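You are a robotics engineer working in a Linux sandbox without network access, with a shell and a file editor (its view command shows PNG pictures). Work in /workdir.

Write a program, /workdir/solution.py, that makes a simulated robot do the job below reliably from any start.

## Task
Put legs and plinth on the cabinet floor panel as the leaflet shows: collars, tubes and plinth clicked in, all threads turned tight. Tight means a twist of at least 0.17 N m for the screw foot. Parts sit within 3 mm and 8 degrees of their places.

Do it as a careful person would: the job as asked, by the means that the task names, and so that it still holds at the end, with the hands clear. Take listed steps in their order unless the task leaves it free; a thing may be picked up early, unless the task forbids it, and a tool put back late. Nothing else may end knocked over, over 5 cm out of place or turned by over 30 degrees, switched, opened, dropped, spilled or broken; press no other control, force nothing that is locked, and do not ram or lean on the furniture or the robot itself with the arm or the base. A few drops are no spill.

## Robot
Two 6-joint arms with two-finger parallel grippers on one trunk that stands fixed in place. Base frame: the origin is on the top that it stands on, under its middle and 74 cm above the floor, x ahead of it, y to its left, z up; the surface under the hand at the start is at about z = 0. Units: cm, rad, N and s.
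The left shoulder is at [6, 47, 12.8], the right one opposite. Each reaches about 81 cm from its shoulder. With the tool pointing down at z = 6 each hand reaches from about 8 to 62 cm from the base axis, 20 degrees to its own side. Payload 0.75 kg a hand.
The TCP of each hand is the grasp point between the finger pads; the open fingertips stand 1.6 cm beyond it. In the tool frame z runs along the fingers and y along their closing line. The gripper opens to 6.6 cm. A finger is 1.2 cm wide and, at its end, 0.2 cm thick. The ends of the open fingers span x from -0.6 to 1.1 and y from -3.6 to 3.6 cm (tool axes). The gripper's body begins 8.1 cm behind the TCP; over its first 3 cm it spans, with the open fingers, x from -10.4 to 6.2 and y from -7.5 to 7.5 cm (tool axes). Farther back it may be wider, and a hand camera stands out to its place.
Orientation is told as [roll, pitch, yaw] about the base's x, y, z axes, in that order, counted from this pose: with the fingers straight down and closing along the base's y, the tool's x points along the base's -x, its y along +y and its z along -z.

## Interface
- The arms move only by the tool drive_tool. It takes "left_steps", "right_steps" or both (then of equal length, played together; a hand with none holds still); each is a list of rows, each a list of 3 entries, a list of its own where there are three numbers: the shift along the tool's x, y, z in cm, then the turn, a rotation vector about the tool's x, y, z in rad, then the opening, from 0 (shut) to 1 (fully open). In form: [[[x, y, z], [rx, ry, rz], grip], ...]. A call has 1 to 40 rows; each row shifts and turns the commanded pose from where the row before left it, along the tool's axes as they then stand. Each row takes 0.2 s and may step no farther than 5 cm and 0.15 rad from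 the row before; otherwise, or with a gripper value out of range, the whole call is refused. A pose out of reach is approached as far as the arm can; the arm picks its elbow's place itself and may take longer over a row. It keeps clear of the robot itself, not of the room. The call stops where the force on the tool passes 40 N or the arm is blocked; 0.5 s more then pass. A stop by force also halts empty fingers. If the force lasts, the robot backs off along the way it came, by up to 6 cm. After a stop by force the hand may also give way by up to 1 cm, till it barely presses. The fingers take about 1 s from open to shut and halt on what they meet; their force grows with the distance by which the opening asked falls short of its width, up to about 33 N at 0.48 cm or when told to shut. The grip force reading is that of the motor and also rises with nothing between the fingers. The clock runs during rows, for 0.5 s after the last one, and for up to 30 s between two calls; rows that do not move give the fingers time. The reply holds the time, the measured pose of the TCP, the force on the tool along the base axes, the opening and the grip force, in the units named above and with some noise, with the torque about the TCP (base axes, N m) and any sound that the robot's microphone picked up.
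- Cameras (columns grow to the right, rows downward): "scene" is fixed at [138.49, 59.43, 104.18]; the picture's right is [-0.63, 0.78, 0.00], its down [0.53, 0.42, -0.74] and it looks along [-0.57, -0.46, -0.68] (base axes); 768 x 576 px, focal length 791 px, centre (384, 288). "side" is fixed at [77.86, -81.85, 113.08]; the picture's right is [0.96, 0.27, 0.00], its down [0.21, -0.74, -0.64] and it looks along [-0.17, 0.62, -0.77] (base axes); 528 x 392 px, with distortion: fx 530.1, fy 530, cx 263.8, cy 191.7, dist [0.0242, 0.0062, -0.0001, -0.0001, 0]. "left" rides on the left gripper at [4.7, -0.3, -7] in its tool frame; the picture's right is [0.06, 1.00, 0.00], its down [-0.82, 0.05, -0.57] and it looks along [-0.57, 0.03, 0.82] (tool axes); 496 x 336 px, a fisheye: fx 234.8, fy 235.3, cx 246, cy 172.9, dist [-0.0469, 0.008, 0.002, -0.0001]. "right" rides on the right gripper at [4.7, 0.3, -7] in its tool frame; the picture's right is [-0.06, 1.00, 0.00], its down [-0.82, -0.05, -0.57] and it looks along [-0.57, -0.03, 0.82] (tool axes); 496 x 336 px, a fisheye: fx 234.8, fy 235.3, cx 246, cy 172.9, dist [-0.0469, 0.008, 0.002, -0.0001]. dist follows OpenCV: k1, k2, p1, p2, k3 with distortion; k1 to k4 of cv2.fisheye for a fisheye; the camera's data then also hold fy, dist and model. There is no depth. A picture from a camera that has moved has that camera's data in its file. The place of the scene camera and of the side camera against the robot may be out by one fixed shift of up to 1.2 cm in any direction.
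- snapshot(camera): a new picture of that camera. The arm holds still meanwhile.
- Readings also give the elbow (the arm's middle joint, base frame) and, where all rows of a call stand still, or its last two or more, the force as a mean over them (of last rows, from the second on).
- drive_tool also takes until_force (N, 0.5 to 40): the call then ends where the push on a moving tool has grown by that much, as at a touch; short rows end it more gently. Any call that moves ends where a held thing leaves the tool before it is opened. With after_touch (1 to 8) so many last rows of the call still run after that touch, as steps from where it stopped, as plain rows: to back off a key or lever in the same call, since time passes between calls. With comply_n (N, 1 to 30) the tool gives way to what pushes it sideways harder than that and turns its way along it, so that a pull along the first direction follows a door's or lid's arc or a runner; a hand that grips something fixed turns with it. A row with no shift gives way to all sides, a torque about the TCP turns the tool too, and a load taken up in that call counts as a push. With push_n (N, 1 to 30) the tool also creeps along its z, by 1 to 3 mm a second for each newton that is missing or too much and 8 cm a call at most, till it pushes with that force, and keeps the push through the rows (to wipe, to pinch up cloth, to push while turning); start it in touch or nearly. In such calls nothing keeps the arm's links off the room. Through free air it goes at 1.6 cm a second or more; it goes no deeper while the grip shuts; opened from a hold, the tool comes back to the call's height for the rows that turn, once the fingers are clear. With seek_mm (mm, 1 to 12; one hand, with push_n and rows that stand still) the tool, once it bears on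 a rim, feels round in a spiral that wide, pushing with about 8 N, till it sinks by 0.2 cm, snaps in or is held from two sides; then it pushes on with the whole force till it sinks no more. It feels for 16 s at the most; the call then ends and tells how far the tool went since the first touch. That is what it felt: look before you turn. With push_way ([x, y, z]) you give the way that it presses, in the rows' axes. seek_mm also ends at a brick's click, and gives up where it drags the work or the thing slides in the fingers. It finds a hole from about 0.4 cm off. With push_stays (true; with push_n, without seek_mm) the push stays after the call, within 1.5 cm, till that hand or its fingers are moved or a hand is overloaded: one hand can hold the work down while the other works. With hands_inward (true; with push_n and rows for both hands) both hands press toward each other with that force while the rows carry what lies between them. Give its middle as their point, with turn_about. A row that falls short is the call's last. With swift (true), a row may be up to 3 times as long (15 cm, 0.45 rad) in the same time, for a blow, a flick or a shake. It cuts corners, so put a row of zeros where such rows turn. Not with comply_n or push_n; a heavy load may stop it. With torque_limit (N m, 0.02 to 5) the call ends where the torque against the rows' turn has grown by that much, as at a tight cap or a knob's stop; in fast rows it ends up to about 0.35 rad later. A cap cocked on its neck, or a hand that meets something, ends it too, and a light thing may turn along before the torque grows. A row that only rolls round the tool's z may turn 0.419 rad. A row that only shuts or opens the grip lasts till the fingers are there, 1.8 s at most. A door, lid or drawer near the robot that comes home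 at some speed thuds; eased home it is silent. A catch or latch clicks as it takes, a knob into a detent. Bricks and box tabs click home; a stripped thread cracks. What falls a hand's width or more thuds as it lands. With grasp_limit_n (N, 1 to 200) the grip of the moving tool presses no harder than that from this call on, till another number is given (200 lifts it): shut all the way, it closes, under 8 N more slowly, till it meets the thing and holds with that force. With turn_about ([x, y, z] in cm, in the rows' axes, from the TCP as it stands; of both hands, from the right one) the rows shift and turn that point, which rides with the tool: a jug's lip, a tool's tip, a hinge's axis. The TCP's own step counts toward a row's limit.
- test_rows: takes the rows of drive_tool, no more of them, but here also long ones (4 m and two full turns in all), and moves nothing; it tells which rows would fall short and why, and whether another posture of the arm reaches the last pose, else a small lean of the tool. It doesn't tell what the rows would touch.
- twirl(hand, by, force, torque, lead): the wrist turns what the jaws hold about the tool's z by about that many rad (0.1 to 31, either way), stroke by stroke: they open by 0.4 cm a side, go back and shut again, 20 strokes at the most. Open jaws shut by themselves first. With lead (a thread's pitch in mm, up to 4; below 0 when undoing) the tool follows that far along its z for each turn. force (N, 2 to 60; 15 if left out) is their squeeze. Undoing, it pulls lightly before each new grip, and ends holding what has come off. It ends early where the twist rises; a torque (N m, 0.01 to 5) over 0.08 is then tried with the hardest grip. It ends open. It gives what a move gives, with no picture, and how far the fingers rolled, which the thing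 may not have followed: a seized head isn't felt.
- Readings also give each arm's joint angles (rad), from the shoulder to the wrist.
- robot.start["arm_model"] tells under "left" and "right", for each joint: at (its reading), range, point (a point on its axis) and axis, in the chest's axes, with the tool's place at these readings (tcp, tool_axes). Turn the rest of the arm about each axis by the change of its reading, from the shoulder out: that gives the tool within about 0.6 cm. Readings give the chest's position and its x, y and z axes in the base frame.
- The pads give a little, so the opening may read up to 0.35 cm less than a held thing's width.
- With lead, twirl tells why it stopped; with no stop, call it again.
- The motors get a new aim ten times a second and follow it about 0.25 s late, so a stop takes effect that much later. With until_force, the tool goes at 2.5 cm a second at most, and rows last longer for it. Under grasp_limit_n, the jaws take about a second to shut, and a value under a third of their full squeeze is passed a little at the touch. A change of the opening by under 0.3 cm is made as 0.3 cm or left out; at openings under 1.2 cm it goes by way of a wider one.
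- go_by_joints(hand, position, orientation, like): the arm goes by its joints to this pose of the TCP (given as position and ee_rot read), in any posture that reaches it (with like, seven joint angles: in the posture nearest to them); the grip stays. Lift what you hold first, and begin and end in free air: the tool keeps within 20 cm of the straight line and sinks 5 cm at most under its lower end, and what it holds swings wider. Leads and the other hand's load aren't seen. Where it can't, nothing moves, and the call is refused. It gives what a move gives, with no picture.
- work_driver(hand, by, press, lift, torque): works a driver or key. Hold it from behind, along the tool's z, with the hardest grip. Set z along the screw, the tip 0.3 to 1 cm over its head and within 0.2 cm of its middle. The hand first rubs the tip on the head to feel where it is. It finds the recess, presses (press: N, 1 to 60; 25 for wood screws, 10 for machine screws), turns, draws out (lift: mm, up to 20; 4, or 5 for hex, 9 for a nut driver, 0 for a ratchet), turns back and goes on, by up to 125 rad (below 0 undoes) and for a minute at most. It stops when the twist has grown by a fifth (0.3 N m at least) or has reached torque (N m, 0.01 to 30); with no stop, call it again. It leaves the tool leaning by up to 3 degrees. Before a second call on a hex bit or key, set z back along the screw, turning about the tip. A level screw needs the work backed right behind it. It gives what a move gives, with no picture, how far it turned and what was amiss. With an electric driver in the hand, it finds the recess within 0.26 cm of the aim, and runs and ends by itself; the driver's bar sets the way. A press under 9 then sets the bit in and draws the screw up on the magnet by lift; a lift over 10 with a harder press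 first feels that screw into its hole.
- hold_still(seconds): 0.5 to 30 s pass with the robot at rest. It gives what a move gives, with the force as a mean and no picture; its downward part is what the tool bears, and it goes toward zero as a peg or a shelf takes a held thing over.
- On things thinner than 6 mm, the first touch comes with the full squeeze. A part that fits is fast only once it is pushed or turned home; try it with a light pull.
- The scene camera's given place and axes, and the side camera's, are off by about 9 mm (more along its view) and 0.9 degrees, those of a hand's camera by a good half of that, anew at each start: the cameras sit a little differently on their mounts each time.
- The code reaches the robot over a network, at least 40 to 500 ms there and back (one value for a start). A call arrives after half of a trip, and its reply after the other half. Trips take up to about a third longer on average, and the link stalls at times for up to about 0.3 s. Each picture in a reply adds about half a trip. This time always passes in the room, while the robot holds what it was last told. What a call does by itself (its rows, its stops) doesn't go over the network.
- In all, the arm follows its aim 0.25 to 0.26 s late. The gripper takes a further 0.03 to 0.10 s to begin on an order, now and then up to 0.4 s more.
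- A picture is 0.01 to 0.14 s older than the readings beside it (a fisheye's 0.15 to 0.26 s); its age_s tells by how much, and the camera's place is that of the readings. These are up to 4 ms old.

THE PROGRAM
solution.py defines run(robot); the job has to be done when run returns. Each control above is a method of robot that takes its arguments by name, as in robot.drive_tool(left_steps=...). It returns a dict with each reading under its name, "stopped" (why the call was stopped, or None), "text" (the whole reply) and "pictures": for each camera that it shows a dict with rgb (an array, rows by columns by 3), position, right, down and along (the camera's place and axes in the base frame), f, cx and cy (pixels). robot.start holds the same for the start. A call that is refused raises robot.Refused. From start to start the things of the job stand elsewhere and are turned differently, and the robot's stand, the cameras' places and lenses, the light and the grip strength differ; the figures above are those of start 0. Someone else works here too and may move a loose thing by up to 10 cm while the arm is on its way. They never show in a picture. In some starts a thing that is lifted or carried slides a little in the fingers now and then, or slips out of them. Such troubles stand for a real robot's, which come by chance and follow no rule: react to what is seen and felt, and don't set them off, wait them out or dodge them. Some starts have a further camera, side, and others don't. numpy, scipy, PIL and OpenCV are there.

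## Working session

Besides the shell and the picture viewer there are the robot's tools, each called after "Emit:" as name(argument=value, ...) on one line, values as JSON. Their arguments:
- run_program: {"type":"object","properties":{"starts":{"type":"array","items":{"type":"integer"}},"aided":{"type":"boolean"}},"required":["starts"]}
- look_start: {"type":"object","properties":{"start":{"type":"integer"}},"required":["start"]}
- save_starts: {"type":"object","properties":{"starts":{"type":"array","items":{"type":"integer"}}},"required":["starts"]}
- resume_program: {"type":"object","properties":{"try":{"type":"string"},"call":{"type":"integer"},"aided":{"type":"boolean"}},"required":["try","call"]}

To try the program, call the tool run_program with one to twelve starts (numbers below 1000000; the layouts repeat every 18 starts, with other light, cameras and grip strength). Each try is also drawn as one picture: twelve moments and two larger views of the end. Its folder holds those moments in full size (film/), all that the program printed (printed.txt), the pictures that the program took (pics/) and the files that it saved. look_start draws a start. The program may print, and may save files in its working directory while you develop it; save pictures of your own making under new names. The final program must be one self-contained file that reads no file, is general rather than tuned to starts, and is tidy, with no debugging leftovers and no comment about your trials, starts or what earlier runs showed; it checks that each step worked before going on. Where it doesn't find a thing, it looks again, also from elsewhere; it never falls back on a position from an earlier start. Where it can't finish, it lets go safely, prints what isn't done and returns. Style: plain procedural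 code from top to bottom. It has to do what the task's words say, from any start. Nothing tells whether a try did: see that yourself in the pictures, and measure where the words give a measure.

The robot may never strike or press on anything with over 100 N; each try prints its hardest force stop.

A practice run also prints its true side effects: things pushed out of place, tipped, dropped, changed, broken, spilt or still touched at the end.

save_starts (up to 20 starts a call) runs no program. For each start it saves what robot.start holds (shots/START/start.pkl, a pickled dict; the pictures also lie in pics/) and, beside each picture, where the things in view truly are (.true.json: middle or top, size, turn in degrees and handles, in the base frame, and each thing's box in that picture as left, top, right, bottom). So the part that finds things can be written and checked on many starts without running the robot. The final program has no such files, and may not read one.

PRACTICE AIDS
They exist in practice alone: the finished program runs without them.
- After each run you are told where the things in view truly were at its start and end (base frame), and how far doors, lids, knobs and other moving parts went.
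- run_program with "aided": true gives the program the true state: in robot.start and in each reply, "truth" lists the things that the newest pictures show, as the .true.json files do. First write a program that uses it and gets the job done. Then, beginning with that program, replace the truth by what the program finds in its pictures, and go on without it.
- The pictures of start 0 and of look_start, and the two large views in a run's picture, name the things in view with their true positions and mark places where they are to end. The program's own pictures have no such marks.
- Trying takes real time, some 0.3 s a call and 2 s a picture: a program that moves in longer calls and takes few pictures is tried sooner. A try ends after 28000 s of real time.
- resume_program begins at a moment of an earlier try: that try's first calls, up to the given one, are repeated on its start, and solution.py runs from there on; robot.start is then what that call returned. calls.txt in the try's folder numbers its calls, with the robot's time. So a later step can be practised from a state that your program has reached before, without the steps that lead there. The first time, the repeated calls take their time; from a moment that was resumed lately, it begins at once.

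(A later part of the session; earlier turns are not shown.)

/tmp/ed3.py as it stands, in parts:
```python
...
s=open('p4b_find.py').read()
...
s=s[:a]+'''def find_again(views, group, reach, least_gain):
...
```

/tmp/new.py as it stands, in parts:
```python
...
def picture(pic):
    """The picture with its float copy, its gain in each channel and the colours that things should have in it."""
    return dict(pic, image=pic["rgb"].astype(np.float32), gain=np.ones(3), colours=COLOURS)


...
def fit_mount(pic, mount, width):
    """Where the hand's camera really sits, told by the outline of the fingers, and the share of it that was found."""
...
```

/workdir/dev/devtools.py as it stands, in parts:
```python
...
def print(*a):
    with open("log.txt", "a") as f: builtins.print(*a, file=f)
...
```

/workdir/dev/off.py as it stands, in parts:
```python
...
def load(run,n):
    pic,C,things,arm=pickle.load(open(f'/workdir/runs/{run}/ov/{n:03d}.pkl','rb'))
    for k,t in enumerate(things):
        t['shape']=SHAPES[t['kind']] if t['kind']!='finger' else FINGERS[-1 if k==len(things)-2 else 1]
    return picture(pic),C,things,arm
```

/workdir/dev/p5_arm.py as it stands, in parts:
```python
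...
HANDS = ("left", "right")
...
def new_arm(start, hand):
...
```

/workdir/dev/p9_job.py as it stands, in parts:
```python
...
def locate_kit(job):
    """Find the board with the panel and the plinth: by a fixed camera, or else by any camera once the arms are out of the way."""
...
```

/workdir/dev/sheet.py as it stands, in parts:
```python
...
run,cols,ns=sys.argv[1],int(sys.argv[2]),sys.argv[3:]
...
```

```bash
cd /workdir; cat dev/p7_plan.py dev/p8t_screw.py dev/p8u_clips.py
```

```text
# ---------------------------------------------------------------- choosing how to hold a part

PAD = pose([0.3, 0, 0.8])
GRIP_AT = {"collar": [0, 0, 2.9], "tube": [0, 0, 4.2], "foot": [0, 0, 3.6], "clip": [0, 0, 1.15], "plinth": [-2.2, 0, 5.3]}
GRIP_WIDTH = {"collar": 4.26, "tube": 3.33, "foot": 5.1, "clip": 4.48, "plinth": 1.2}
ROUND = ("collar", "tube", "foot")
# Over the panel's face: where a part's origin meets its seat, and where it ends.
MOUTH = {"collar": 0.0, "tube": 2.36, "clip": 8.54, "foot": 8.54, "plinth": 3.96}
HOME = {"collar": -1.0, "tube": 0.4, "clip": 2.36, "foot": 5.9, "plinth": 2.7}
SOCKET = np.array([-3.4, 0, 0])
TILTS = np.arange(0, 1.01, 0.1)
AZIMUTHS = np.radians(np.arange(0, 360, 7.5))
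FULL_STRETCH = 59.6
# What one more carry weighs against an awkward grip.
DETOUR = 1.8


def opening(kind):
    return min(FULL_WIDTH, GRIP_WIDTH[kind] + 1.8)


def grasp_poses(kind, where, azimuths, tilts):
    azimuths, tilts = np.broadcast_arrays(azimuths, tilts)
    T = np.tile(pose(put(where, GRIP_AT[kind])), (azimuths.size, 1, 1))
    T[:, :3, :3] = approach(yaw_of(where) + azimuths.ravel(), tilts.ravel())
    return (T @ inv(PAD)).reshape(azimuths.shape + (4, 4))


def least_distance(things, T, points):
    return distance(things, points @ T[:, :3, :3].transpose(0, 2, 1) + T[:, None, :3, 3]).min(1)


def hand_clearance(things, T, width):
    """For tool poses: how far the fingers' blades stay from what stands about, and the rest of the hand from everything."""
    near = [t for t in things if distance([t], T[:, :3, 3]).min() < 16]
    standing = [t for t in near if t["kind"] not in ("panel", "board") and distance([t], T[:1, :3, 3])[0] < 8]
    return np.minimum(least_distance(standing, T, blade_points(width)), least_distance(near, T, hand_points(width, False)))


def ledges(job, p):
    """The pieces of the panel and the board, like its racks, that stand near a point and rise above it."""
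    pieces = [dict(t, shape=[s]) for t in (job["panel"], job["board"]) for s in t["shape"]
              if t["T"][2, 3] + s["z"][1] > p[2] + 0.5]
    return [piece for piece in pieces if distance([piece], p[None])[0] < 7]


def grasp_costs(job, arm, part, where, rise=3.0, without=()):
    """How awkward it is to hold a part at a pose, by azimuth from its own x axis and by tilt; the hand must also rise."""
    kind, p = part["kind"], where[:3, 3]
    T = grasp_poses(kind, where, AZIMUTHS[:, None], TILTS)
    spare = FULL_STRETCH - np.maximum(stretch(arm, T), stretch(arm, T + pose(rise * UP) - np.eye(4)))
    swing, bent = wrap(yaw_of(where) + AZIMUTHS[:, None] - bearing(arm, p)), wrist_bend(arm, T)
    elbow = elbow_clearance(job, arm, T)
    ok = (spare > 0) & (np.abs(swing) < 1.25) & (bent > 0.22) & (elbow > 1.8)
    if kind == "plinth":
        ok &= np.abs(np.cos(AZIMUTHS[:, None])) < 0.01
    cost = np.full(spare.shape, np.inf)
    if ok.any():
        things = [t for t in obstacles(job, part, *without) if "hole" not in t or np.linalg.norm(t["T"][:2, 3] - p[:2]) > 1]
        clear = hand_clearance(things, T[ok], opening(kind))
        if kind == "clip":
            feet = [t for t in job["things"] if t["kind"] == "foot" and "hole" in t]
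            clear = np.minimum(clear, 2 * hand_clearance([thing("lug", where)] + feet, T[ok], GRIP_WIDTH[kind]) + 0.6)
        if kind == "plinth":
            clear = np.minimum(clear, least_distance([thing(kind, where)], T[ok], BODY_POINTS))
        cramped = 1.5 * np.maximum(2.0 - clear, 0) ** 2 + 0.25 * np.maximum(3.0 - spare[ok], 0) ** 2
        cramped += 12 * np.maximum(0.6 - least_distance(ledges(job, p), T[ok], blade_points(opening(kind))), 0)
        cost[ok] = np.where(clear > 0.3, cramped, np.inf)
    return (cost + 0.5 * swing ** 2 + 0.6 * (TILTS - 0.25) ** 2 + 15 * np.maximum(0.45 - bent, 0) ** 2
            + 0.4 * np.maximum(3.5 - elbow, 0) ** 2)


def both_hands(job, part, where, **options):
    return np.array([grasp_costs(job, job["arms"][hand], part, where, **options) for hand in HANDS])


def by_grip(kind, costs):
    """Costs by what stays the same during a carry: the hand, the tilt and, unless the part is round, the azimuth."""
    return costs.min(-2, keepdims=True) if kind in ROUND else costs


def least_by_grip(kind, stops):
    return np.min([by_grip(kind, costs) for _, costs in stops], 0)


def cheapest_carry(job, part, here, goal, there):
    """The best way to take a part to a pose, given the costs of holding it where it is and there."""
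    total = here + by_grip(part["kind"], there)
    h, i, k = np.unravel_index(total.argmin(), total.shape)
    j = there[h, :, k].argmin() if part["kind"] in ROUND else i
    return {"arm": job["arms"][HANDS[h]], "part": part, "goal": goal, "cost": total.min(),
            "tilt": TILTS[k], "from": AZIMUTHS[i], "to": AZIMUTHS[j], "grip": (h, i, k)}


def loose_parts(job, kind=None):
    return [t for t in job["things"] if t["kind"] in GRIP_AT and kind in (None, t["kind"]) and "hole" not in t]


def free_spots(job, part, points):
    """The poses, at those of the points, where a part can stand apart from the others."""
    P = footing(job, points)
    others = [dict(t, shape=t["shape"][3:]) if t is job["board"] else t for t in obstacles(job, part, job["panel"])]
    free = np.min([distance(others, P + h * UP) for h in (0.5, 3.5)], 0) > 4.5
    return [pose(p, rot(UP * yaw_of(part["T"]))) for p in P[free]]


def spots_on_panel(job, part):
    points = np.array([(x, y, 0) for x in np.arange(-7.5, 6, 2.0) for y in np.arange(-8, 6.1, 1.4)])
    return free_spots(job, part, put(job["panel"]["T"], points[np.linalg.norm(points[:, None] - HOLES, axis=2).min(1) > 5]))


def spots_aside(job, part):
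    """Free poses on the mat beside the panel, and on the table beside the board."""
    points = [(x, side * y, 0) for x in np.arange(-16, 9, 4.0) for y in (26, 31, 36.5, 44.5) for side in (-1, 1)]
    return free_spots(job, part, put(job["board"]["T"], points))


def relays(job, part, at_goal):
    """Stops on the panel where a part can change hands or be gripped anew.

    Each comes with its costs up to the goal, by way of one more stop at most."""
    kind, spots = part["kind"], []
    for spot in spots_on_panel(job, part):
        at_spot = both_hands(job, part, spot)
        for steps in [0] if kind in ROUND else range(len(AZIMUTHS)):
            spots.append((nudged(spot, np.r_[0, 0, 0, UP * steps * AZIMUTHS[1]]), np.roll(at_spot, -steps, 1)))
    stops = []
    for _ in range(2):
        onward = least_by_grip(kind, [(None, at_goal)] + stops)
        stops = [(spot, costs + DETOUR + (costs + onward).min()) for spot, costs in spots]
    return stops


def plan_clearing(job, parts, onward, to_beat):
    """The carry that takes a neighbour out of the way of one of the parts, if that brings the whole cost under `to_beat`."""
    options = []
    for count in (1, 2):
        for part in parts:
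            near = [t for t in loose_parts(job) if t["kind"] in KIT and t is not part and not apart(t["T"][:3, 3], [part], 14)]
            for others in itertools.combinations(near, count):
                after = (both_hands(job, part, part["T"], without=others) + onward).min() + count * DETOUR
                if after < to_beat:
                    costs = [both_hands(job, other, other["T"]).min() for other in others]
                    options.append((after + min(costs), part, others, others[np.argmin(costs)]))
        if np.isfinite(min([to_beat] + [option[0] for option in options])):
            break
    cost, part, others, other = min(options, key=lambda option: option[0], default=(np.inf, None, None, None))
    if not cost < to_beat:
        return None
    source, here, carries = other["T"], both_hands(job, other, other["T"]), []
    for spot in spots_aside(job, other):
        there = both_hands(job, other, spot)
        carry = cheapest_carry(job, other, here, spot, there)
        if carry["cost"] < to_beat:
            other["T"] = spot
            carry["cost"] += (both_hands(job, part, part["T"], without=[t for t in others if t is not other]) + onward).min()
            carry["cost"] += 0.3 * sum(min((both_hands(job, t, t["T"]) + onward).min(), 8) for t in parts if t is not part)
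            carry["cost"] += 0.3 * np.minimum(there.min((0, 1))[::3], 3).sum()
            other["T"] = source
            carries.append(carry)
    return min((carry for carry in carries if np.isfinite(carry["cost"])), key=lambda carry: carry["cost"], default=None)


def plan_putting_down(job, carry):
    """The way to the handiest place where a part can be left as it is held."""
    part, here = carry["part"], np.full((len(HANDS), len(AZIMUTHS), len(TILTS)), np.inf)
    here[carry["grip"]] = 0
    spots = spots_on_panel(job, part) + spots_aside(job, part)
    carries = [cheapest_carry(job, part, here, spot, both_hands(job, part, spot)) for spot in spots]
    return min(carries + [dict(carry, goal=carry["source"], to=carry["from"], cost=1e3)], key=lambda c: c["cost"])


def next_carry(job, parts, goal):
    """The next carry on the way of one of the parts to the goal: there, to a stop on the panel, or of a neighbour."""
    if not parts:
        raise Setback("a part is not to be found")
    kind = parts[0]["kind"]
    at_goal = both_hands(job, parts[0], goal, rise=MOUTH[kind] - HOME[kind] + 1)
    heres = [both_hands(job, part, part["T"]) for part in parts]
    stops = [(goal, at_goal)]
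    if (np.array(heres) + by_grip(kind, at_goal)).min() > DETOUR and kind != "plinth":
        stops += relays(job, parts[0], at_goal)
    carries = (cheapest_carry(job, part, here, *stop) for part, here in zip(parts, heres) for stop in stops)
    carry = min(carries, key=lambda c: c["cost"])
    onward = least_by_grip(kind, stops)
    if carry["cost"] > onward.min() + DETOUR:
        carry = plan_clearing(job, parts, onward, carry["cost"]) or carry
    if not np.isfinite(carry["cost"]):
        raise Setback(f"no hand can take a {kind} to its place")
    return dict(carry, last=carry["goal"] is goal)


# ---------------------------------------------------------------- screwing a foot down

THREAD = 0.9
# How far a foot is counted to sink for each radian of a stroke: a little less than its thread's pitch gives.
FALL = 0.95 * 0.3 / (2 * np.pi)
SEATED = 0.25
TIGHT = 0.23
LIGHT_SQUEEZES = (6, 9, 12)
TIGHT_SQUEEZES = (14, 14, 14, 14, 15, 15, 16, 16, 16)
# Where the foot's rim lies between the pads during a stroke, from the usual grip point, in the tool's axes.
RIM_GRIP = np.array([0.25, 0, 0.1])
# How far at most a stroke draws the panel back toward where it first lay.
PULL = 0.6


def plan_strokes(job, foot):
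    """The arm, the tilt and the azimuths, falling, of the longest stroke round a foot that stays clear and has reach to spare."""
    options = []
    for arm in job["arms"].values():
        out = bearing(arm, foot["T"][:3, 3])
        farther = shifted(foot["T"], [np.cos(out), np.sin(out), 0])
        lower = shifted(foot["T"], -THREAD * UP)
        cost = np.maximum(grasp_costs(job, arm, foot, farther, 0), grasp_costs(job, arm, foot, lower, 0))
        cost += 4 * np.maximum(cost - 2.6, 0)
        first = int(round((out - yaw_of(foot["T"])) / AZIMUTHS[1])) + 8
        order = np.arange(first, first - 17, -1)
        for tilt, costs in zip(TILTS, cost[order % len(AZIMUTHS)].T):
            options += [(b - a - 1.5 * costs[a:b].max(), arm, tilt, order[a:b] * AZIMUTHS[1])
                        for a in range(14) for b in range(a + 4, 18) if np.isfinite(costs[a:b].max())]
    if not options:
        raise Setback("no hand can turn a foot")
    return max(options, key=lambda o: o[0])[1:]


def rim_pose(foot, azimuth, tilt):
    return grasp_poses("foot", foot["T"], azimuth, tilt) @ pose(-RIM_GRIP)


def height_left(job, foot):
    """How far a foot is believed still to have to go down."""
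    return foot["T"][2, 3] - seat(job, "foot", foot["hole"])[2, 3]


def swing(job, arm, foot, azimuth, tilt, squeeze=0, pull=np.zeros(3)):
    """Go round a foot to an azimuth, with open fingers or gripping it and moving it by `pull` on the way."""
    along = tool_pose(arm)[:3, 1]
    way = wrap(yaw_of(foot["T"]) + azimuth + np.pi / 2 - np.arctan2(along[1], along[0]))
    qs = [arm["q"]]
    for f in np.linspace(0, 1, int(abs(way) / 0.135) + 2)[1:]:
        qs.append(solve(arm, shifted(rim_pose(foot, azimuth - (1 - f) * way, tilt), f * pull), qs[-1]))
    arm["grip"] = float(squeeze == 0)
    rows = rows_through(arm, [], 1) + rows_through(arm, leading_aims(arm, qs), 1, 1.3)
    return play(job, arm, rows, grasp_limit_n=squeeze or 200)


def stroke(job, arm, foot, azimuths, tilt, squeeze, most_pull=0):
    """Look, line the open fingers up round a foot, turn it through the azimuths and swing back.

    On the way the foot is drawn by up to `most_pull` toward where its leg first stood, so that the panel does not creep.
    Returns the twist at the stroke's end as the last joint bears it, or nan if the fingers had no proper hold."""
    unsettle_panel(job)
    look(job, arm)
    trace("height", arm, round(height_left(job, foot), 3), "panel", job["panel"]["T"][:2, 3] - job["panel_at_first"][:2, 3], round(np.degrees(yaw_of(job["panel"]["T"]) - yaw_of(job["panel_at_first"])), 1))
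    trim(job, arm, PAD, rim_pose(foot, azimuths[0], tilt) @ PAD, np.array([0.25, 0.25, 0.25, 0.04, 0.04, 0.1]), tries=3)
    pull = (put(job["panel_at_first"], HOLES[foot["hole"]]) - foot["T"][:3, 3]) * [1, 1, 0]
    pull *= min(0.4, most_pull / (np.linalg.norm(pull) + 1e-9))
    reply = swing(job, arm, foot, azimuths[-1], tilt, squeeze, pull)
    trace("stroke", arm, squeeze, arm["width"], reply[arm["hand"] + "_moment"], gap(rim_pose(foot, azimuths[-1], tilt), tool_pose(arm))[:3])
    held, axis = grips(arm, "foot") and not reply["stopped"], read_pose(reply, arm["hand"])[:3, 2]
    swing(job, arm, foot, azimuths[0], tilt)
    return reply[arm["hand"] + "_moment"] @ axis / axis[2] if held or not squeeze else np.nan


def run_down(job, arm, foot, azimuths, tilt, squeeze):
    """Give a foot as many turns as its thread still takes, with a light squeeze that slips at the thread's end."""
    swing(job, arm, foot, azimuths[0], tilt)
    misses = 0
    while height_left(job, foot) > 1e-3:
        if np.isfinite(stroke(job, arm, foot, azimuths, tilt, squeeze, PULL)):
            foot["T"] = shifted(foot["T"], -UP * min(FALL * (azimuths[0] - azimuths[-1]), height_left(job, foot)))
        else:
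            misses += 1
        if misses > 3:
            raise Setback("the fingers miss a foot's rim")


def tighten(job, arm, foot, azimuths, tilt):
    """Make strokes under which the fingers slip, till two have met enough twist beyond what the empty hand reads.

    Returns the lesser of those twists, or zero."""
    swing(job, arm, foot, azimuths[0], tilt)
    idle, twists = np.mean([stroke(job, arm, foot, azimuths, tilt, 0) for _ in range(2)]), []
    for squeeze in TIGHT_SQUEEZES:
        twist = stroke(job, arm, foot, azimuths, tilt, squeeze) - idle
        trace("tight", arm, squeeze, twist)
        if twist > TIGHT:
            twists.append(twist)
        if len(twists) == 2:
            return min(twists)
    return 0.0


def measure_foot(job, foot):
    """Measure with the fixed camera how high a foot stands in its tube."""
    unsettle_panel(job)
    refit(look_from_afar(job, "scene"), foot, covariance([0.03, 0.03, 0.6], 1e-3), (6, 4, 3, 2, 2))
    trace("measured", None, round(height_left(job, foot), 3), foot["seen"])
    height = HOME["foot"] + np.clip(height_left(job, foot), 0, THREAD)
    foot["T"] = pose(seat(job, "foot", foot["hole"], height)[:3, 3], foot["T"][:3, :3])


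def screw_down(job, foot):
    """Run a foot down its thread by long strokes, tighten it by short ones, and see that it is down. Returns the twist."""
    for squeeze in LIGHT_SQUEEZES:
        arm, tilt, azimuths = plan_strokes(job, foot)
        trace("strokes", arm, arm["hand"], tilt, wrap(azimuths[[0, -1]] + yaw_of(foot["T"])))
        middle = len(azimuths) // 2
        make_way(job, arm)
        arm["grip"] = 1.0
        travel(job, arm, above(arm, rim_pose(foot, azimuths[middle], tilt), 3))
        unsettle_panel(job)
        look(job, arm)
        follow(job, arm, line_to(arm, rim_pose(foot, azimuths[middle], tilt)))
        run_down(job, arm, foot, azimuths, tilt, squeeze)
        twist = tighten(job, arm, foot, azimuths[max(middle - 2, 0):middle + 3], tilt)
        lift_clear(job, arm)
        park(job, arm)
        measure_foot(job, foot)
        if twist and height_left(job, foot) < SEATED:
            return twist
        trace("again", arm, twist, height_left(job, foot))
    raise Setback("a foot does not get tight")


# ---------------------------------------------------------------- keeping the clips straight for the plinth

def look_at_lug(job, clip):
    """The view of a seated clip's lug from beyond the nearer end of the panel."""
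    side = np.sign(HOLES[clip["hole"], 1])
    p = put(job["panel"]["T"], HOLES[clip["hole"]] + [SOCKET[0], 5 * side, 14])
    arm = min(job["arms"].values(), key=lambda arm: np.linalg.norm(p - arm["model"]["points"][1]))
    make_way(job, arm)
    arm["grip"] = 1.0
    travel(job, arm, above(arm, pose(p, approach(yaw_of(job["panel"]["T"]) - side * np.pi / 2, 0.3)), 0), 3)
    unsettle_panel(job)
    return look(job, arm)


def find_lug(views, nearest, clip):
    """Turn a seated clip to where the views show its lug, and fit it closely to the nearest of them."""
    bare = [(pic, C, [dict(t, shape=t["shape"][:1]) if t is clip else t for t in things]) for pic, C, things in views]
    lugs = [thing("lug", clip["T"] @ pose(R=rot(UP * yaw))) for yaw in np.radians(np.arange(0, 360, 5))]
    scores = np.array([match_outline(bare, lug, (0, 0)) for lug in lugs])
    if scores.max() > max(scores[0] + 0.1, 0.27):
        clip["T"] = lugs[scores.argmax()]["T"]
    trace("lug", None, clip["hole"], 5 * scores.argmax(), round(scores.max(), 2), round(scores[0], 2))
    refit(nearest, clip, ON_TUBE, (9, 6, 4, 3, 2, 2))


def inspect_clips(job):
    """Look from both ends of the panel which way the clips point. Returns the views, and the clip that is most askew."""
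    clips, panel = [t for t in job["things"] if t["kind"] == "clip"], job["panel"]
    looks = [(look_from_afar(job, "scene"), panel["T"])] + [(look_at_lug(job, clip), panel["T"]) for clip in clips]
    # Each look adjusts the panel a little; the earlier cameras go with it.
    views = [(pic, panel["T"] @ inv(then) @ C, things) for (pic, C, things), then in looks]
    for clip, nearest in zip(clips, views[1:]):
        find_lug(views, nearest, clip)
    trace("askew", None, [(clip["hole"], round(np.degrees(askew(job, clip)), 1)) for clip in clips])
    return views, max(clips, key=lambda clip: abs(askew(job, clip)))


def turn_clip(job, clip, turn):
    """Grip a seated clip under its foot, and turn it by as much of an angle as one grip allows."""
    here, carries = both_hands(job, clip, clip["T"]), []
    for most in (0.4, 0.8):
        goal = clip["T"] @ pose(R=rot(UP * np.clip(turn, -most, most)))
        carries.append(cheapest_carry(job, clip, here, goal, both_hands(job, clip, goal)))
    carry = carries[int(carries[1]["cost"] < carries[0]["cost"] + DETOUR)]
    if not np.isfinite(carry["cost"]):
        raise Setback("no hand can turn a clip")
    arm = carry["arm"]
    trace("carry", arm, carry)
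    take_hold(job, carry, 11)
    follow(job, arm, line_to(arm, pose(clip["T"][:3, 3], carry["goal"][:3, :3]) @ inv(arm["in_hand"])), 1)
    unsettle_panel(job)
    if abs(askew(job, clip)) < 0.15:
        straighten_clip(job, arm)
    leave_in_seat(job, arm, clip["hole"], carry["goal"][2, 3])


def true_up_clips(job):
    """See that both clips still point at the plinth's edge, and turn back any that does not. Returns the last views."""
    for _ in range(10):
        views, clip = inspect_clips(job)
        if abs(askew(job, clip)) < 0.07:
            return views
        turn_clip(job, clip, askew(job, clip))
    raise Setback("a clip does not get straight")
```

```bash
cd /workdir; cat dev/off.py dev/devtools.py dev/build.sh dev/final.py dev/seq2.py dev/sheet.py; ls runs | tail -30; ls runs/*045*9012* 2>/dev/null | head
```

```text
import sys,glob
exec(''.join(open(f).read() for f in sorted(glob.glob('/workdir/dev/p[0-9]*.py'))+['/workdir/dev/devtools.py']))
print=builtins.print
sys.path.insert(0,'/workdir/dev')
from mont import mont
def trace(*a): pass
def load(run,n):
    pic,C,things,arm=pickle.load(open(f'/workdir/runs/{run}/ov/{n:03d}.pkl','rb'))
    for k,t in enumerate(things):
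        t['shape']=SHAPES[t['kind']] if t['kind']!='finger' else FINGERS[-1 if k==len(things)-2 else 1]
    return picture(pic),C,things,arm

# ---- development only
import pickle, os, time
np.set_printoptions(precision=2, suppress=True, linewidth=200)
import builtins
def print(*a):
    with open("log.txt", "a") as f: builtins.print(*a, file=f)
LOG = {"checkpoints": True, "n": 0, "t": 0, "verbose": 1, "calls": 0}
def overlay(pic,C,things,used=None,s=2):
    im=cv2.resize((255*(pic['rgb'][...,::-1]/255.)**.75).astype('u1'),None,fx=s,fy=s,interpolation=cv2.INTER_CUBIC).copy()
    used=[k for k,t in enumerate(things) if t['kind']!='finger'] if used is None else used
    e=visible_edges(pic,C,things,used)
    if len(e['uv'])==0: return im
    off,f=find_edges(pic,e,2)
    for uv,o,ff in zip(e['uv'],off,f):
        cv2.rectangle(im,tuple(np.floor((uv+.5)*s-.5).astype(int)),tuple(np.floor((uv+.5)*s+.5).astype(int)),(0,255,0) if ff and abs(o)<1 else (0,0,255),-1)
    return im
def sixs(g): return f"{g[:3]} {np.round(np.degrees(g[3:]),1)}"
def trace(what, arm, *a):
    if what in ("look", "refit"):
        pic, C, things, seen, g = a
        LOG["n"] += 1
        os.makedirs("ov", exist_ok=True)
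        cv2.imwrite(f"ov/{LOG['n']:03d}_{what}.jpg", overlay(pic, C, things))
        pickle.dump(({k: v for k, v in pic.items() if k != "image"}, C, [{k: v for k, v in t.items() if k != "shape"} for t in things],
                     {k: v for k, v in arm.items() if k != "held"} if arm else None), open(f"ov/{LOG['n']:03d}.pkl", "wb"))
        print(f"  {what} #{LOG['n']} t={LOG['t']} seen {seen.sum(0).round()} change {sixs(g)} gain {pic['gain'].mean():.2f}")
    elif what == "drive":
        r = a[0]; LOG["t"] = r["t"]
        extra = [l for l in r["text"].split("\n") if not l.startswith(("left_", "right_", "chest", "t:", "left joints", "right joints", "stop"))]
        if extra or r["stopped"] or LOG["verbose"] > 1:
            print("  drive t", r["t"], tool_pose(arm)[:3, 3], "F", r[arm["hand"] + "_ft_force"], "w", arm["width"], (r["stopped"] or "")[:90], extra)
    elif what == "checkpoint":
        if LOG.get("checkpoints") and a[1].endswith("_0"):
            a[0]["carry"] = a[2]; checkpoint(a[0], a[1])
    elif what == "carry":
        c = a[0]; print(f"CARRY t={LOG['t']}", arm["hand"], c["part"]["kind"], c["part"]["T"][:3, 3], "->", c["goal"][:3, 3], {k: round(float(c[k]), 2) for k in ("cost", "tilt", "from", "to")})
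    elif what == "trim":
        if LOG["verbose"]: print("    trim", sixs(a[0]))
    elif what == "exception":
        if not isinstance(a[0], Setback):
            import traceback; print("".join(traceback.format_exception(type(a[0]), a[0], a[0].__traceback__)))
    elif what == "step":
        checkpoint(a[0], "before_" + a[1])
    else:
        print(" ", what, *a)
def true_world():
    K=pose([59.2,5.5,2.7])
    w=[thing('panel',K),thing('board',K)]
    for p in [(66.7,-20.5),(58.9,-29.5),(51.1,-20.5),(43.3,-29.5)]: w.append(thing('collar',pose([*p,.9])))
    for p in [(66.7,-29.5),(58.9,-20.5),(51.1,-29.5),(43.3,-20.5)]: w.append(thing('tube',pose([*p,.9])))
    for p in [(52.5,31.7),(43.8,31.7),(52.5,40.7),(43.8,40.7)]: w.append(thing('foot',pose([*p,.9])))
    for p in [(64.5,31.7),(64.5,40.7)]: w.append(thing('clip',pose([*p,.9])))
    w.append(thing('plinth',pose([44.1,5.5,3.6])))
    return w
def truth(job, kind=None, cam="scene"):
    r = job["robot"].snapshot(camera=cam)
    for t in r.get("truth", []):
        if kind is None or kind in t["name"]: print("   TRUTH", t["name"], t["centre"], "yaw", t["yaw"], "tilt", t["tilt"])
def checkpoint(job, name):
    r = job["robot"].hold_still(seconds=0.5); note(job, r)
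    while os.path.exists(f"cp_{name}.pkl"): name += "x"
    pickle.dump({k: v for k, v in job.items() if k != "robot"}, open(f"cp_{name}.pkl", "wb"))
    print("CHECKPOINT", name, "t", r["t"])
def restore(robot, path):
    job = pickle.load(open(path, "rb")); job["robot"] = robot
    for t in job["things"]: t["shape"] = SHAPES[t["kind"]]; t["T"] = frame(t["T"][:3, 3], t["T"][:3, :3].T)
    note(job, robot.start)
    return job

def dev_job(robot):
    job = {"robot": robot, "snaps": 0, "arms": {h: new_arm(robot.start, h) for h in HANDS}, "things": true_world()}
    K = job["things"][0]["T"]
    job["kept_clear"] = [{"kind": "leaflet", "T": K, "shape": [box((-55, x), (-26, 26), (-3, z), ROOM) for x, z in ((-24.5, 6), (-30, 15), (-36, 24))]}]
    for arm in job["arms"].values():
        arm["mount"], share = fit_mount(picture(robot.start["pictures"][arm["hand"]]), arm["mount"], arm["width"])
    return job
def warm_up(job):
    job["panel"], job["board"] = job["things"][:2]
    for hand, s in (("left", 1), ("right", -1)):
        arm = job["arms"][hand]
        for p, t in (([52, 14 * s, 18], .5), ([44, 5.5 + 28 * s, 22], 0.1)):
            travel(job, arm, pose(p, approach(bearing(arm, p), t)), 2); look(job, arm)
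        park(job, arm)
    for t in job["things"]:
        if t["kind"] != "board": t["spread"] = level(0.15, 1e-3 if t["kind"] in ROUND else 0.01)
NAMES = {"collar": ("leg collar", 1.68), "tube": ("leg tube", 4.07), "foot": ("screw foot", 2.0), "clip": ("plinth clip", .8)}
def survey_by_truth(job):
    seen = job["robot"].snapshot(camera="scene")["truth"]
    for kind, (name, h) in NAMES.items():
        true = [t for t in seen if t["name"] == name]
        mine = [t for t in job["things"] if t["kind"] == kind]
        def mid(m): return put(m["T"], [-1.0 * (kind == "clip"), 0, h])
        while true and mine:
            t, m = min(((t, m) for t in true for m in mine), key=lambda p: np.linalg.norm(mid(p[1]) - p[0]["centre"]))
            true = [x for x in true if x is not t]; mine = [x for x in mine if x is not m]
            d = np.array(t["centre"]) - mid(m)
            if np.linalg.norm(d) > .6 or t["tilt"] > 8:
                print("   MOVED", kind, mid(m), t["centre"], "yaw", t["yaw"], "tilt", t["tilt"])
                if t["tilt"] > 8: return False
                if "hole" not in m:
                    m["T"] = pose(np.array(t["centre"]) - [-1.0 * (kind == "clip"), 0, h]); m["spread"] = level(.3, 1e-3 if kind in ROUND else .1)
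    return True
def dev_recover(job):
    for arm in job["arms"].values():
        if arm["parked"]: continue
        print("   recover: width", arm["width"], "at", tool_pose(arm)[:3, 3])
        if arm["held"] is not None:
            arm["held"]["held"] = False; arm["held"] = None
        set_grip(job, arm, max(arm["width"] + 1.5, 5)); rise(job, arm, 6); park(job, arm)
    return survey_by_truth(job)
def snapshot(job, camera):
    r = job["robot"].snapshot(camera=camera); LOG["truth"] = r.get("truth", [])
    return picture(r["pictures"][camera])
def true_near(job, name, p):
    c = [t for t in LOG.get("truth", []) if name in t["name"]]
    return min(c, key=lambda t: np.linalg.norm(np.array(t["centre"]) - p)) if c else None
def resumed(robot, path):
    job = restore(robot, path)
    for arm in job["arms"].values(): arm.setdefault("as_taken", arm["in_hand"]); arm.setdefault("carry", None); arm.setdefault("rounding", np.eye(4))
    return job
#!/bin/bash
# usage: build.sh experiment.py  -> solution.py with the development helpers
cd /workdir; cat dev/p[0-9]*.py dev/devtools.py $1 > solution.py; python3 -c "import ast;ast.parse(open('solution.py').read())"
# builds the tidy program: final.py [out]
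import glob,sys,re,ast
src=''.join(open(f).read() for f in sorted(glob.glob('/workdir/dev/p[0-9]*.py')))
lines=[l for l in src.split('\n') if not l.strip().startswith('trace(') and not l.endswith('# dev')]
src='\n'.join(lines)
src=re.sub(r'\n*(# -{20,} [^\n]*)\n+',r'\n\n\n\1\n\n',src)
src=re.sub(r'(# -{20,} [^\n]*)\n\n(def |class )',r'\1\n\n\2',src)
src=open('/workdir/dev/head.txt').read()+src.lstrip('\n').rstrip('\n')+'\n'
ast.parse(src); assert not re.search(r'(?<!np\.)trace\(',src)
open(sys.argv[1] if len(sys.argv)>1 else '/workdir/solution.py','w').write(src)
print(len(src.split('\n')),'lines')
# seq2.py run first last : calls with their pictures
import sys,os
d='/workdir/runs/'+sys.argv[1]; a,b=int(sys.argv[2]),int(sys.argv[3])
pics=sorted((p[:-4] for p in os.listdir(d+'/pics') if p.endswith('.png') and not p.startswith('000')),key=lambda p:int(p.split('_')[0]))
out=[]; k=0
for l in open(d+'/calls.txt'):
    n,t,_,c=l.split()[:4]; n=int(n)
    if c=='snapshot': c=pics[k]; k+=1
    elif c=='drive_tool': c='d'
    elif c=='go_by_joints': c='GO'
    if a<=n<=b: out.append(f'{n}@{float(t):.0f}:{c}' if c!='d' else 'd')
print(' '.join(out))
# sheet.py run cols name... : contact sheet in /tmp/v.png
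import sys,json
from PIL import Image, ImageDraw
run,cols,ns=sys.argv[1],int(sys.argv[2]),sys.argv[3:]
W=Image.new('RGB',(496*cols,336*((len(ns)+cols-1)//cols)))
for i,n in enumerate(ns):
    j=json.load(open(f'/workdir/runs/{run}/pics/{n}.json')); m=Image.open(f'/workdir/runs/{run}/pics/{n}.png').convert('RGB')
    if 'scene' in n: m=m.crop((136,100,632,436))
    else: print(n,j['position'],j['along'])
    m=m.point(lambda v:int(255*(v/255)**.75))
    ImageDraw.Draw(m).text((4,4),n,fill=(255,0,0)); W.paste(m,((i%cols)*496,(i//cols)*336))
W.save('/tmp/v.png')
042_start5407
042_start5408
042_start5409
042_start5410
042_start5411
043_start5405
044_start5412
044_start5413
044_start5414
044_start5415
044_start5416
044_start5417
044_start7201
044_start7203
044_start7205
044_start7207
044_start7209
044_start7211
045_start5414
045_start9000
045_start9002
045_start9004
045_start9006
045_start9008
045_start9010
045_start9012
045_start9013
045_start9014
045_start9016
045_start9017
calls.txt
film
film.png
pics
printed.txt
solution.py
```

```bash
cd /workdir; cat runs/045_start9012/printed.txt | head -40; python3 dev/seq2.py 045_start9012 270 450; ls shots 2>/dev/null | head -50; cat dev/p6_move.py
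```

```text
The collar 4 has clicked in.
The collar 3 has clicked in.
The collar 2 has clicked in.
The collar 1 has clicked in.
The tube 4 has clicked in.
Setback: a tube does not go into its seat.
Setback: something lies where a tube was to stand.
The tube 2 has clicked in.
The tube 3 has clicked in.
The tube 1 has clicked in.
Setback: no hand can take a clip to its place.
Setback: no hand can take a clip to its place.
Setback: no hand can take a clip to its place.
Setback: no hand can take a clip to its place.
Setback: no hand can take a clip to its place.
Not done: clip 1, clip 3, foot 2, foot 1, foot 4, foot 3, plinth.
270@544:309_right d d d d d d d 278@556:318_right d d d d d d d d d d d d 291@574:331_right d d d d d d d d d d d d 304@592:345_right d d d d d d d d d d d d 317@610:359_right d d d d d d d d 326@624:368_right d d d d d d d d 335@638:377_right d d d d d d d d d 345@652:388_right d d d d d d d d d d d d 358@671:401_right d d d d d d d d 367@684:411_right d d d d d d d d d d d 379@702:423_scene d 381@718:425_right d d d d d d d 389@734:433_scene 390@739:434_scene 391@741:GO d 393@744:437_left d 395@749:439_left d 397@752:GO d 399@756:443_right d 401@760:445_right d 403@764:447_scene 404@772:GO d 406@777:450_right d 408@780:452_right d 410@782:454_right d d d d 415@793:459_right d d d d d d d d 424@806:469_right d d d d d d d d d d d d d d d d d d d d 445@845:GO d 447@850:493_left d 449@852:495_left d
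0
1
10
100
11
12
123456
13
14
15
16
17
18
19
2
20
21
213
22
23
27182
3
31337
4
41
4321
5
55555
58
6
7
700001
77
8
812345
9
900017
999
# ---------------------------------------------------------------- moving soft joints

SHOULDER = np.eye(6)[1]
STIFFNESS = np.array([105.0, 260.0, 330.0, 38.0, 100.0, 5.0])


def rows_through(arm, aims, rest=0, pace=1.0):
    """The rows that take the commanded pose through the given joint angles, with `rest` still rows at the end.

    Each row is rounded as the robot takes it and makes up for the rounding before, so that no error gathers."""
    rows, T = [], forward(arm["model"], arm["aim"])[0] @ arm["rounding"]
    for aim in aims:
        start = arm["aim"]
        rates = np.array([forward(arm["model"], q)[1] @ (aim - start) for q in np.linspace(start, aim, 5)])
        shift, turn = np.linalg.norm(rates.reshape(-1, 2, 3), axis=2).max(0)
        n = int(max(shift / 3.2, turn / 0.11, np.abs(aim - start).max() / 0.11) / pace) + 1
        for i in range(1, n + 1):
            step = inv(T) @ forward(arm["model"], start + (aim - start) * i / n)[0]
            rows.append([step[:3, 3].round(2).tolist(), rotvec(step[:3, :3]).round(3).tolist(), arm["grip"]])
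            T = T @ pose(rows[-1][0], rot(rows[-1][1]))
        arm["aim"], arm["rounding"] = aim, inv(forward(arm["model"], aim)[0]) @ T
    return rows + [[[0, 0, 0], [0, 0, 0], arm["grip"]]] * rest


def play(job, arm, rows, **options):
    for i in range(0, len(rows), 40):
        try:
            reply = note(job, job["robot"].drive_tool(**{arm["hand"] + "_steps": rows[i:i + 40]}, **options))
        except job["robot"].Refused as refusal:
            arm["aim"], arm["in_step"] = arm["q"], False
            raise Setback(refusal)
        trace("drive", arm, reply)
        if reply["stopped"]:
            arm["aim"], arm["in_step"] = arm["q"], False
            break
    return reply


def drive(job, arm, aims, rest=0, pace=1.0, **options):
    return play(job, arm, rows_through(arm, aims, rest, pace), **options)


def get_in_step(job, arm):
    """Command a whole pose once, so that the program knows exactly where the rows' steps begin."""
    T = forward(arm["model"], arm["aim"])[0]
    angles = Rotation.from_matrix(T[:3, :3] @ TOOL_DOWN).as_euler("xyz")
    try:
        note(job, job["robot"].go_by_joints(hand=arm["hand"], position=T[:3, 3].tolist(), orientation=angles.tolist(),
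                                            like=np.insert(arm["aim"], 2, 0).tolist()))
        arm["in_step"] = True
    except job["robot"].Refused as refusal:
        print(f"Going on from the readings: {refusal}")


def set_grip(job, arm, width, rest=1, **options):
    arm["grip"] = float(np.clip(width / FULL_WIDTH, 0, 1))
    return drive(job, arm, [], rest, **options)


def slack(arm, q):
    """How far each joint's aim must lie from q to bear the arm's weight, and how far beyond that to overcome friction."""
    T = forward(arm["model"], q)[0]
    wrist = T[:3, 3] - 16 * T[:3, 2] - arm["model"]["points"][1]
    r = np.hypot(wrist[0], wrist[1])
    return (-np.array([0, 0.007 + 0.0004 * r, 0.006 + 0.00012 * r, 0, -0.002, 0]),
            np.array([0.002, 0.009 + 0.00027 * r, 0.008, 0.003, 0.004, 0.003]))


def leading_aims(arm, qs):
    """The aims for going from the first of the given joint angles through the others, each leading by the joint's friction."""
    aims = []
    for before, q in zip(qs, qs[1:]):
        weight, friction = slack(arm, q)
        arm["way"] = np.where(np.abs(q - before) > 0.002, np.sign(q - before), arm["way"])
        aims.append(q + weight + arm["way"] * friction)
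    return aims


def follow(job, arm, qs, rest=0):
    return drive(job, arm, leading_aims(arm, [arm["q"]] + qs), rest)


def follow_on(job, arm, qs, rest=0):
    """Like follow, but keeping what the joints, all but the shoulder, have lately needed beyond their usual lead."""
    weight, friction = slack(arm, arm["q"])
    beyond = (arm["aim"] - arm["q"] - weight - arm["way"] * friction) * (1 - SHOULDER)
    return drive(job, arm, [aim + beyond for aim in leading_aims(arm, [arm["q"]] + qs)], rest)


def solve(arm, T, near=None):
    q, short = inverse(arm["real"], T, arm["q"] if near is None else near)
    if not short < 1.5:
        raise Setback(f"the {arm['hand']} arm does not reach {T[:3, 3].round(1)}")
    return q


def line_to(arm, T, step=1.0):
    """Joint angles along the straight line from the tool's pose to T."""
    now, q, qs = tool_pose(arm), arm["q"], []
    d = gap(T, now)
    n = int(max(np.linalg.norm(d[:3]) / step, np.linalg.norm(d[3:]) / 0.1)) + 1
    for i in range(1, n + 1):
        q = solve(arm, nudged(now, d * i / n), q)
        qs.append(q)
    return qs


def slopes_at(arm, q, in_hand):
    """The pose of a frame that rides with the tool, and its Jacobian."""
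    T, J = forward(arm["real"], q)
    P = T @ in_hand
    return P, np.vstack([J[:3] + np.cross(J[3:].T, P[:3, 3] - T[:3, 3]).T, J[3:]])


def lowered_to(arm, in_hand, height):
    """The joint angles at which the shoulder alone has brought a frame in the hand to a height."""
    q = arm["q"]
    for _ in range(3):
        P, J = slopes_at(arm, q, in_hand)
        q = q + SHOULDER * (height - P[2, 3]) / J[2, 1]
    return q


def trim(job, arm, in_hand, goal, allowed, landing=False, tries=5):
    """Bring a frame in the hand to its goal by small moves, made as far as may be by the joints that stick least.

    With `landing` it is only lined up, so that lowering the shoulder will bring it there. Returns what is left of the way."""
    for attempt in range(tries + 1):
        P, J = slopes_at(arm, lowered_to(arm, in_hand, goal[2, 3]) if landing else arm["q"], in_hand)
        e = gap(goal, P)
        trace("trim", arm, e)
        if np.abs(e / allowed).max() < 1 or attempt == tries:
            return e
        A, moving = J / allowed[:, None], np.ones(6, bool)
        for j, least in ((1, 0 if landing else 0.012), (0, 0.003), (2, 0.004), (3, 0.0015), (4, 0.0015), (5, 0.003), (5, 0)):
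            B = A * moving
            step = np.linalg.solve(B.T @ B + np.diag([2e4, 3e3, 3e3, 500, 500, 500]), B.T @ (e / allowed))
            moving[j] &= abs(step[j]) >= least
        if landing:
            step[1] = 0
        way = np.where(step != 0, np.sign(step), arm["way"])
        way[1] = np.sign(step[1])
        aim = arm["aim"] + step + (way - arm["way"]) * slack(arm, arm["q"])[1]
        arm["way"] = way
        drive(job, arm, [aim], 1)


def bear_down(job, arm, q, point, force, rest=1):
    """Aim so that the hand, held at q, presses straight down on a point with about that force."""
    T, J = forward(arm["real"], q)
    torque = -force * (J[2] + J[3:].T @ np.cross(point - T[:3, 3], UP)) / 100
    weight, friction = slack(arm, q)
    arm["way"] = SHOULDER * (force > 0)
    return drive(job, arm, [q + weight + arm["way"] * friction + torque / STIFFNESS], rest, 0.5)


def approach(azimuth, tilt):
    """The tool's axes when it points down and, by `tilt`, toward `azimuth`, with the fingers closing level."""
    return Rotation.from_euler("ZY", np.stack(np.broadcast_arrays(azimuth, -tilt), -1)).as_matrix() @ TOOL_DOWN


def bearing(arm, p):
    d = np.asarray(p)[:2] - arm["real"]["points"][1][:2]
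    return np.arctan2(d[1], d[0])


def to_wrist(arm, T):
    """The way from the shoulder to the wrist with the tool at T."""
    wrist = put(inv(arm["real"]["tool"]), arm["real"]["points"][4])
    return T[..., :3, :3] @ wrist + T[..., :3, 3] - arm["real"]["points"][1]


def stretch(arm, T):
    return np.linalg.norm(to_wrist(arm, T), axis=-1)


def posture(arm, T):
    """With the tool at T: the level direction in which the arm reaches out, and the slopes of its upper arm and forearm."""
    w = to_wrist(arm, T)
    links = np.linalg.norm(np.diff(arm["real"]["points"][[1, 2, 4]], axis=0), axis=1).sum()
    slope, fold = np.arcsin(unit(w)[..., 2]), np.arccos(np.minimum(stretch(arm, T) / links, 1))
    return unit(w * [1, 1, 0]), slope + fold, slope - fold


def elbow_clearance(job, arm, T):
    """How far the upper arm's outer end stays from the leaflet's room with the tool at T."""
    out, slope, _ = posture(arm, T)
    along = out * np.cos(slope)[..., None] + UP * np.sin(slope)[..., None]
    return np.min([distance(job["kept_clear"], arm["real"]["points"][1] + r * along) for r in (24, 30)], 0)


def wrist_bend(arm, T):
    """How far the wrist stays from straight, where it could not turn freely, while the tool comes down to T."""
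    (out, _, slope), z = posture(arm, T), T[..., :3, 2]
    pitch = (z * out).sum(-1) * np.sin(slope) - z[..., 2] * np.cos(slope)
    return np.hypot(np.cross(out, z)[..., 2], np.maximum(pitch, 0)) * (pitch > -0.2)


def held_points(arm):
    if arm["held"] is None:
        return np.zeros((0, 3))
    return put(arm["in_hand"], outline(arm["held"], np.array([0, 0, 1e3]))[::4, :3])


def obstacles(job, *but):
    return [t for t in job["things"] + job["kept_clear"] if not t.get("held") and not any(t is b for b in but)]


def clearances(job, arm, poses):
    """How far the hand and its load stay from everything at each of the tool's poses."""
    points = np.vstack([hand_points(max(arm["width"], arm["grip"] * FULL_WIDTH)), held_points(arm)])
    return distance(obstacles(job), np.array([put(T, points) for T in poses])).min(1)


def path_clearance(job, arm, qs):
    steps = [qs[0]] + [a + (b - a) * f for a, b in zip(qs, qs[1:])
                       for f in np.linspace(0, 1, int(np.abs(b - a).max() / 0.05) + 2)[1:]]
    return clearances(job, arm, [forward(arm["real"], q)[0] for q in steps]).min()


def travel(job, arm, T, rest=1, margin=2.5):
    """Go to T by the joints, raising the arm on the way as far as is needed to stay clear, and come down at the end."""
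    if not arm["in_step"]:
        get_in_step(job, arm)
    start, goal = arm["q"], solve(arm, T, np.array([bearing(arm, T[:3, 3]), 0.5, 1.2, 0, 1.2, 0]))
    margin = min(margin, path_clearance(job, arm, [start]) - 0.3, path_clearance(job, arm, [goal]) - 0.3)
    for lift in np.arange(0.05, 0.5, 0.05):
        qs = [start - (lift - 0.05) * SHOULDER, goal - lift * SHOULDER, goal][int(lift < 0.06):]
        if path_clearance(job, arm, [start] + qs) > margin:
            break
    return follow(job, arm, qs, rest)
```

Emit:
save_starts(starts=[9012,9002,9014,9010])

```text
shots/9012: start.pkl, pics/000_scene.true.json, pics/000_right.true.json, pics/000_left.true.json, pics/000_side.true.json
shots/9002: start.pkl, pics/000_scene.true.json, pics/000_right.true.json, pics/000_left.true.json, pics/000_side.true.json
shots/9014: start.pkl, pics/000_scene.true.json, pics/000_right.true.json, pics/000_left.true.json, pics/000_side.true.json
shots/9010: start.pkl, pics/000_scene.true.json, pics/000_right.true.json, pics/000_left.true.json, pics/000_side.true.json
```

```bash
cd /workdir; cat > dev/rp.py <<'E'
# offline replay of a tidy run's pictures
from off import *
import json
from PIL import Image
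def stored(run,name):
    j=json.load(open(f'/workdir/runs/{run}/pics/{name}.json'))
    j={k:(np.array(v) if isinstance(v,list) else v) for k,v in j.items()}
    j['rgb']=np.array(Image.open(f'/workdir/runs/{run}/pics/{name}.png').convert('RGB'))
    return j
def names(run):
    return sorted((p[:-4] for p in os.listdir(f'/workdir/runs/{run}/pics') if p.endswith('.png') and not p.startswith('000')),key=lambda p:int(p.split('_')[0]))
class Fake:
    def __init__(s,run,start): s.run,s.start,s.next=run,start,None
    def snapshot(s,camera): return {'pictures':{camera:stored(s.run,s.next)}}
def job_of(run):
    start=pickle.load(open(f'/workdir/shots/{run.split("start")[1]}/start.pkl','rb'))
    robot=Fake(run,start); robot.next=[n for n in names(run) if 'scene' in n][0]
    job={"robot":robot,"snaps":0,"setbacks":0,"things":[],"kept_clear":[],"arms":{h:new_arm(start,h) for h in HANDS}}
    locate_kit(job)
    for h,arm in job['arms'].items(): arm['mount']=fit_mount(picture(start['pictures'][h]),arm['told_mount'],arm['width'])[0]
    return job
E
sed -i 's/^def snapshot(job, camera):\n    r = job/XX/' dev/devtools.py
python3 - <<'E'
import sys; sys.path.insert(0,'/workdir/dev')
from rp import *
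print(' '.join(names('045_start9012')[:90]))
print(stored('045_start9012','296_right').keys())
E
python3 dev/sheet.py 045_start9012 3 287_right 291_right 296_right 309_right 318_right 345_right
```

```text
001_scene 002_scene 003_scene 009_left 012_left 017_right 019_right 022_scene 027_right 029_right 032_right 037_right 048_left 051_left 054_left 060_left 079_right 081_right 084_right 089_right 099_right 101_right 103_right 108_right 119_left 121_left 123_left 128_left 146_right 148_right 150_right 155_right 163_right 166_right 168_right 172_right 196_right 198_right 200_right 204_right 213_right 215_right 217_right 222_right 238_right 240_right 242_right 247_right 256_left 258_left 261_left 266_left 287_right 289_right 291_right 296_right 309_right 318_right 331_right 345_right 359_right 368_right 377_right 388_right 401_right 411_right 423_scene 425_right 433_scene 434_scene 437_left 439_left 443_right 445_right 447_scene 450_right 452_right 454_right 459_right 469_right 493_left 495_left 497_left 503_left 521_right 523_right 525_right 529_right 541_scene 542_scene
dict_keys(['position', 'right', 'down', 'along', 'f', 'cx', 'cy', 'fy', 'dist', 'model', 'age_s', 'rgb'])
287_right [36.76, -37.78, 13.49] [0.7033, 0.6969, -0.1401]
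291_right [36.55, -38.13, 7.36] [0.7093, 0.686, -0.1622]
296_right [57.76, -13.47, 14.74] [0.7896, 0.6013, -0.1221]
309_right [57.73, -13.43, 13.53] [0.7925, 0.6047, -0.0793]
318_right [57.9, -13.48, 13.53] [0.7872, 0.6112, -0.0825]
345_right [58.15, -13.52, 13.79] [0.7863, 0.6127, -0.0806]
```

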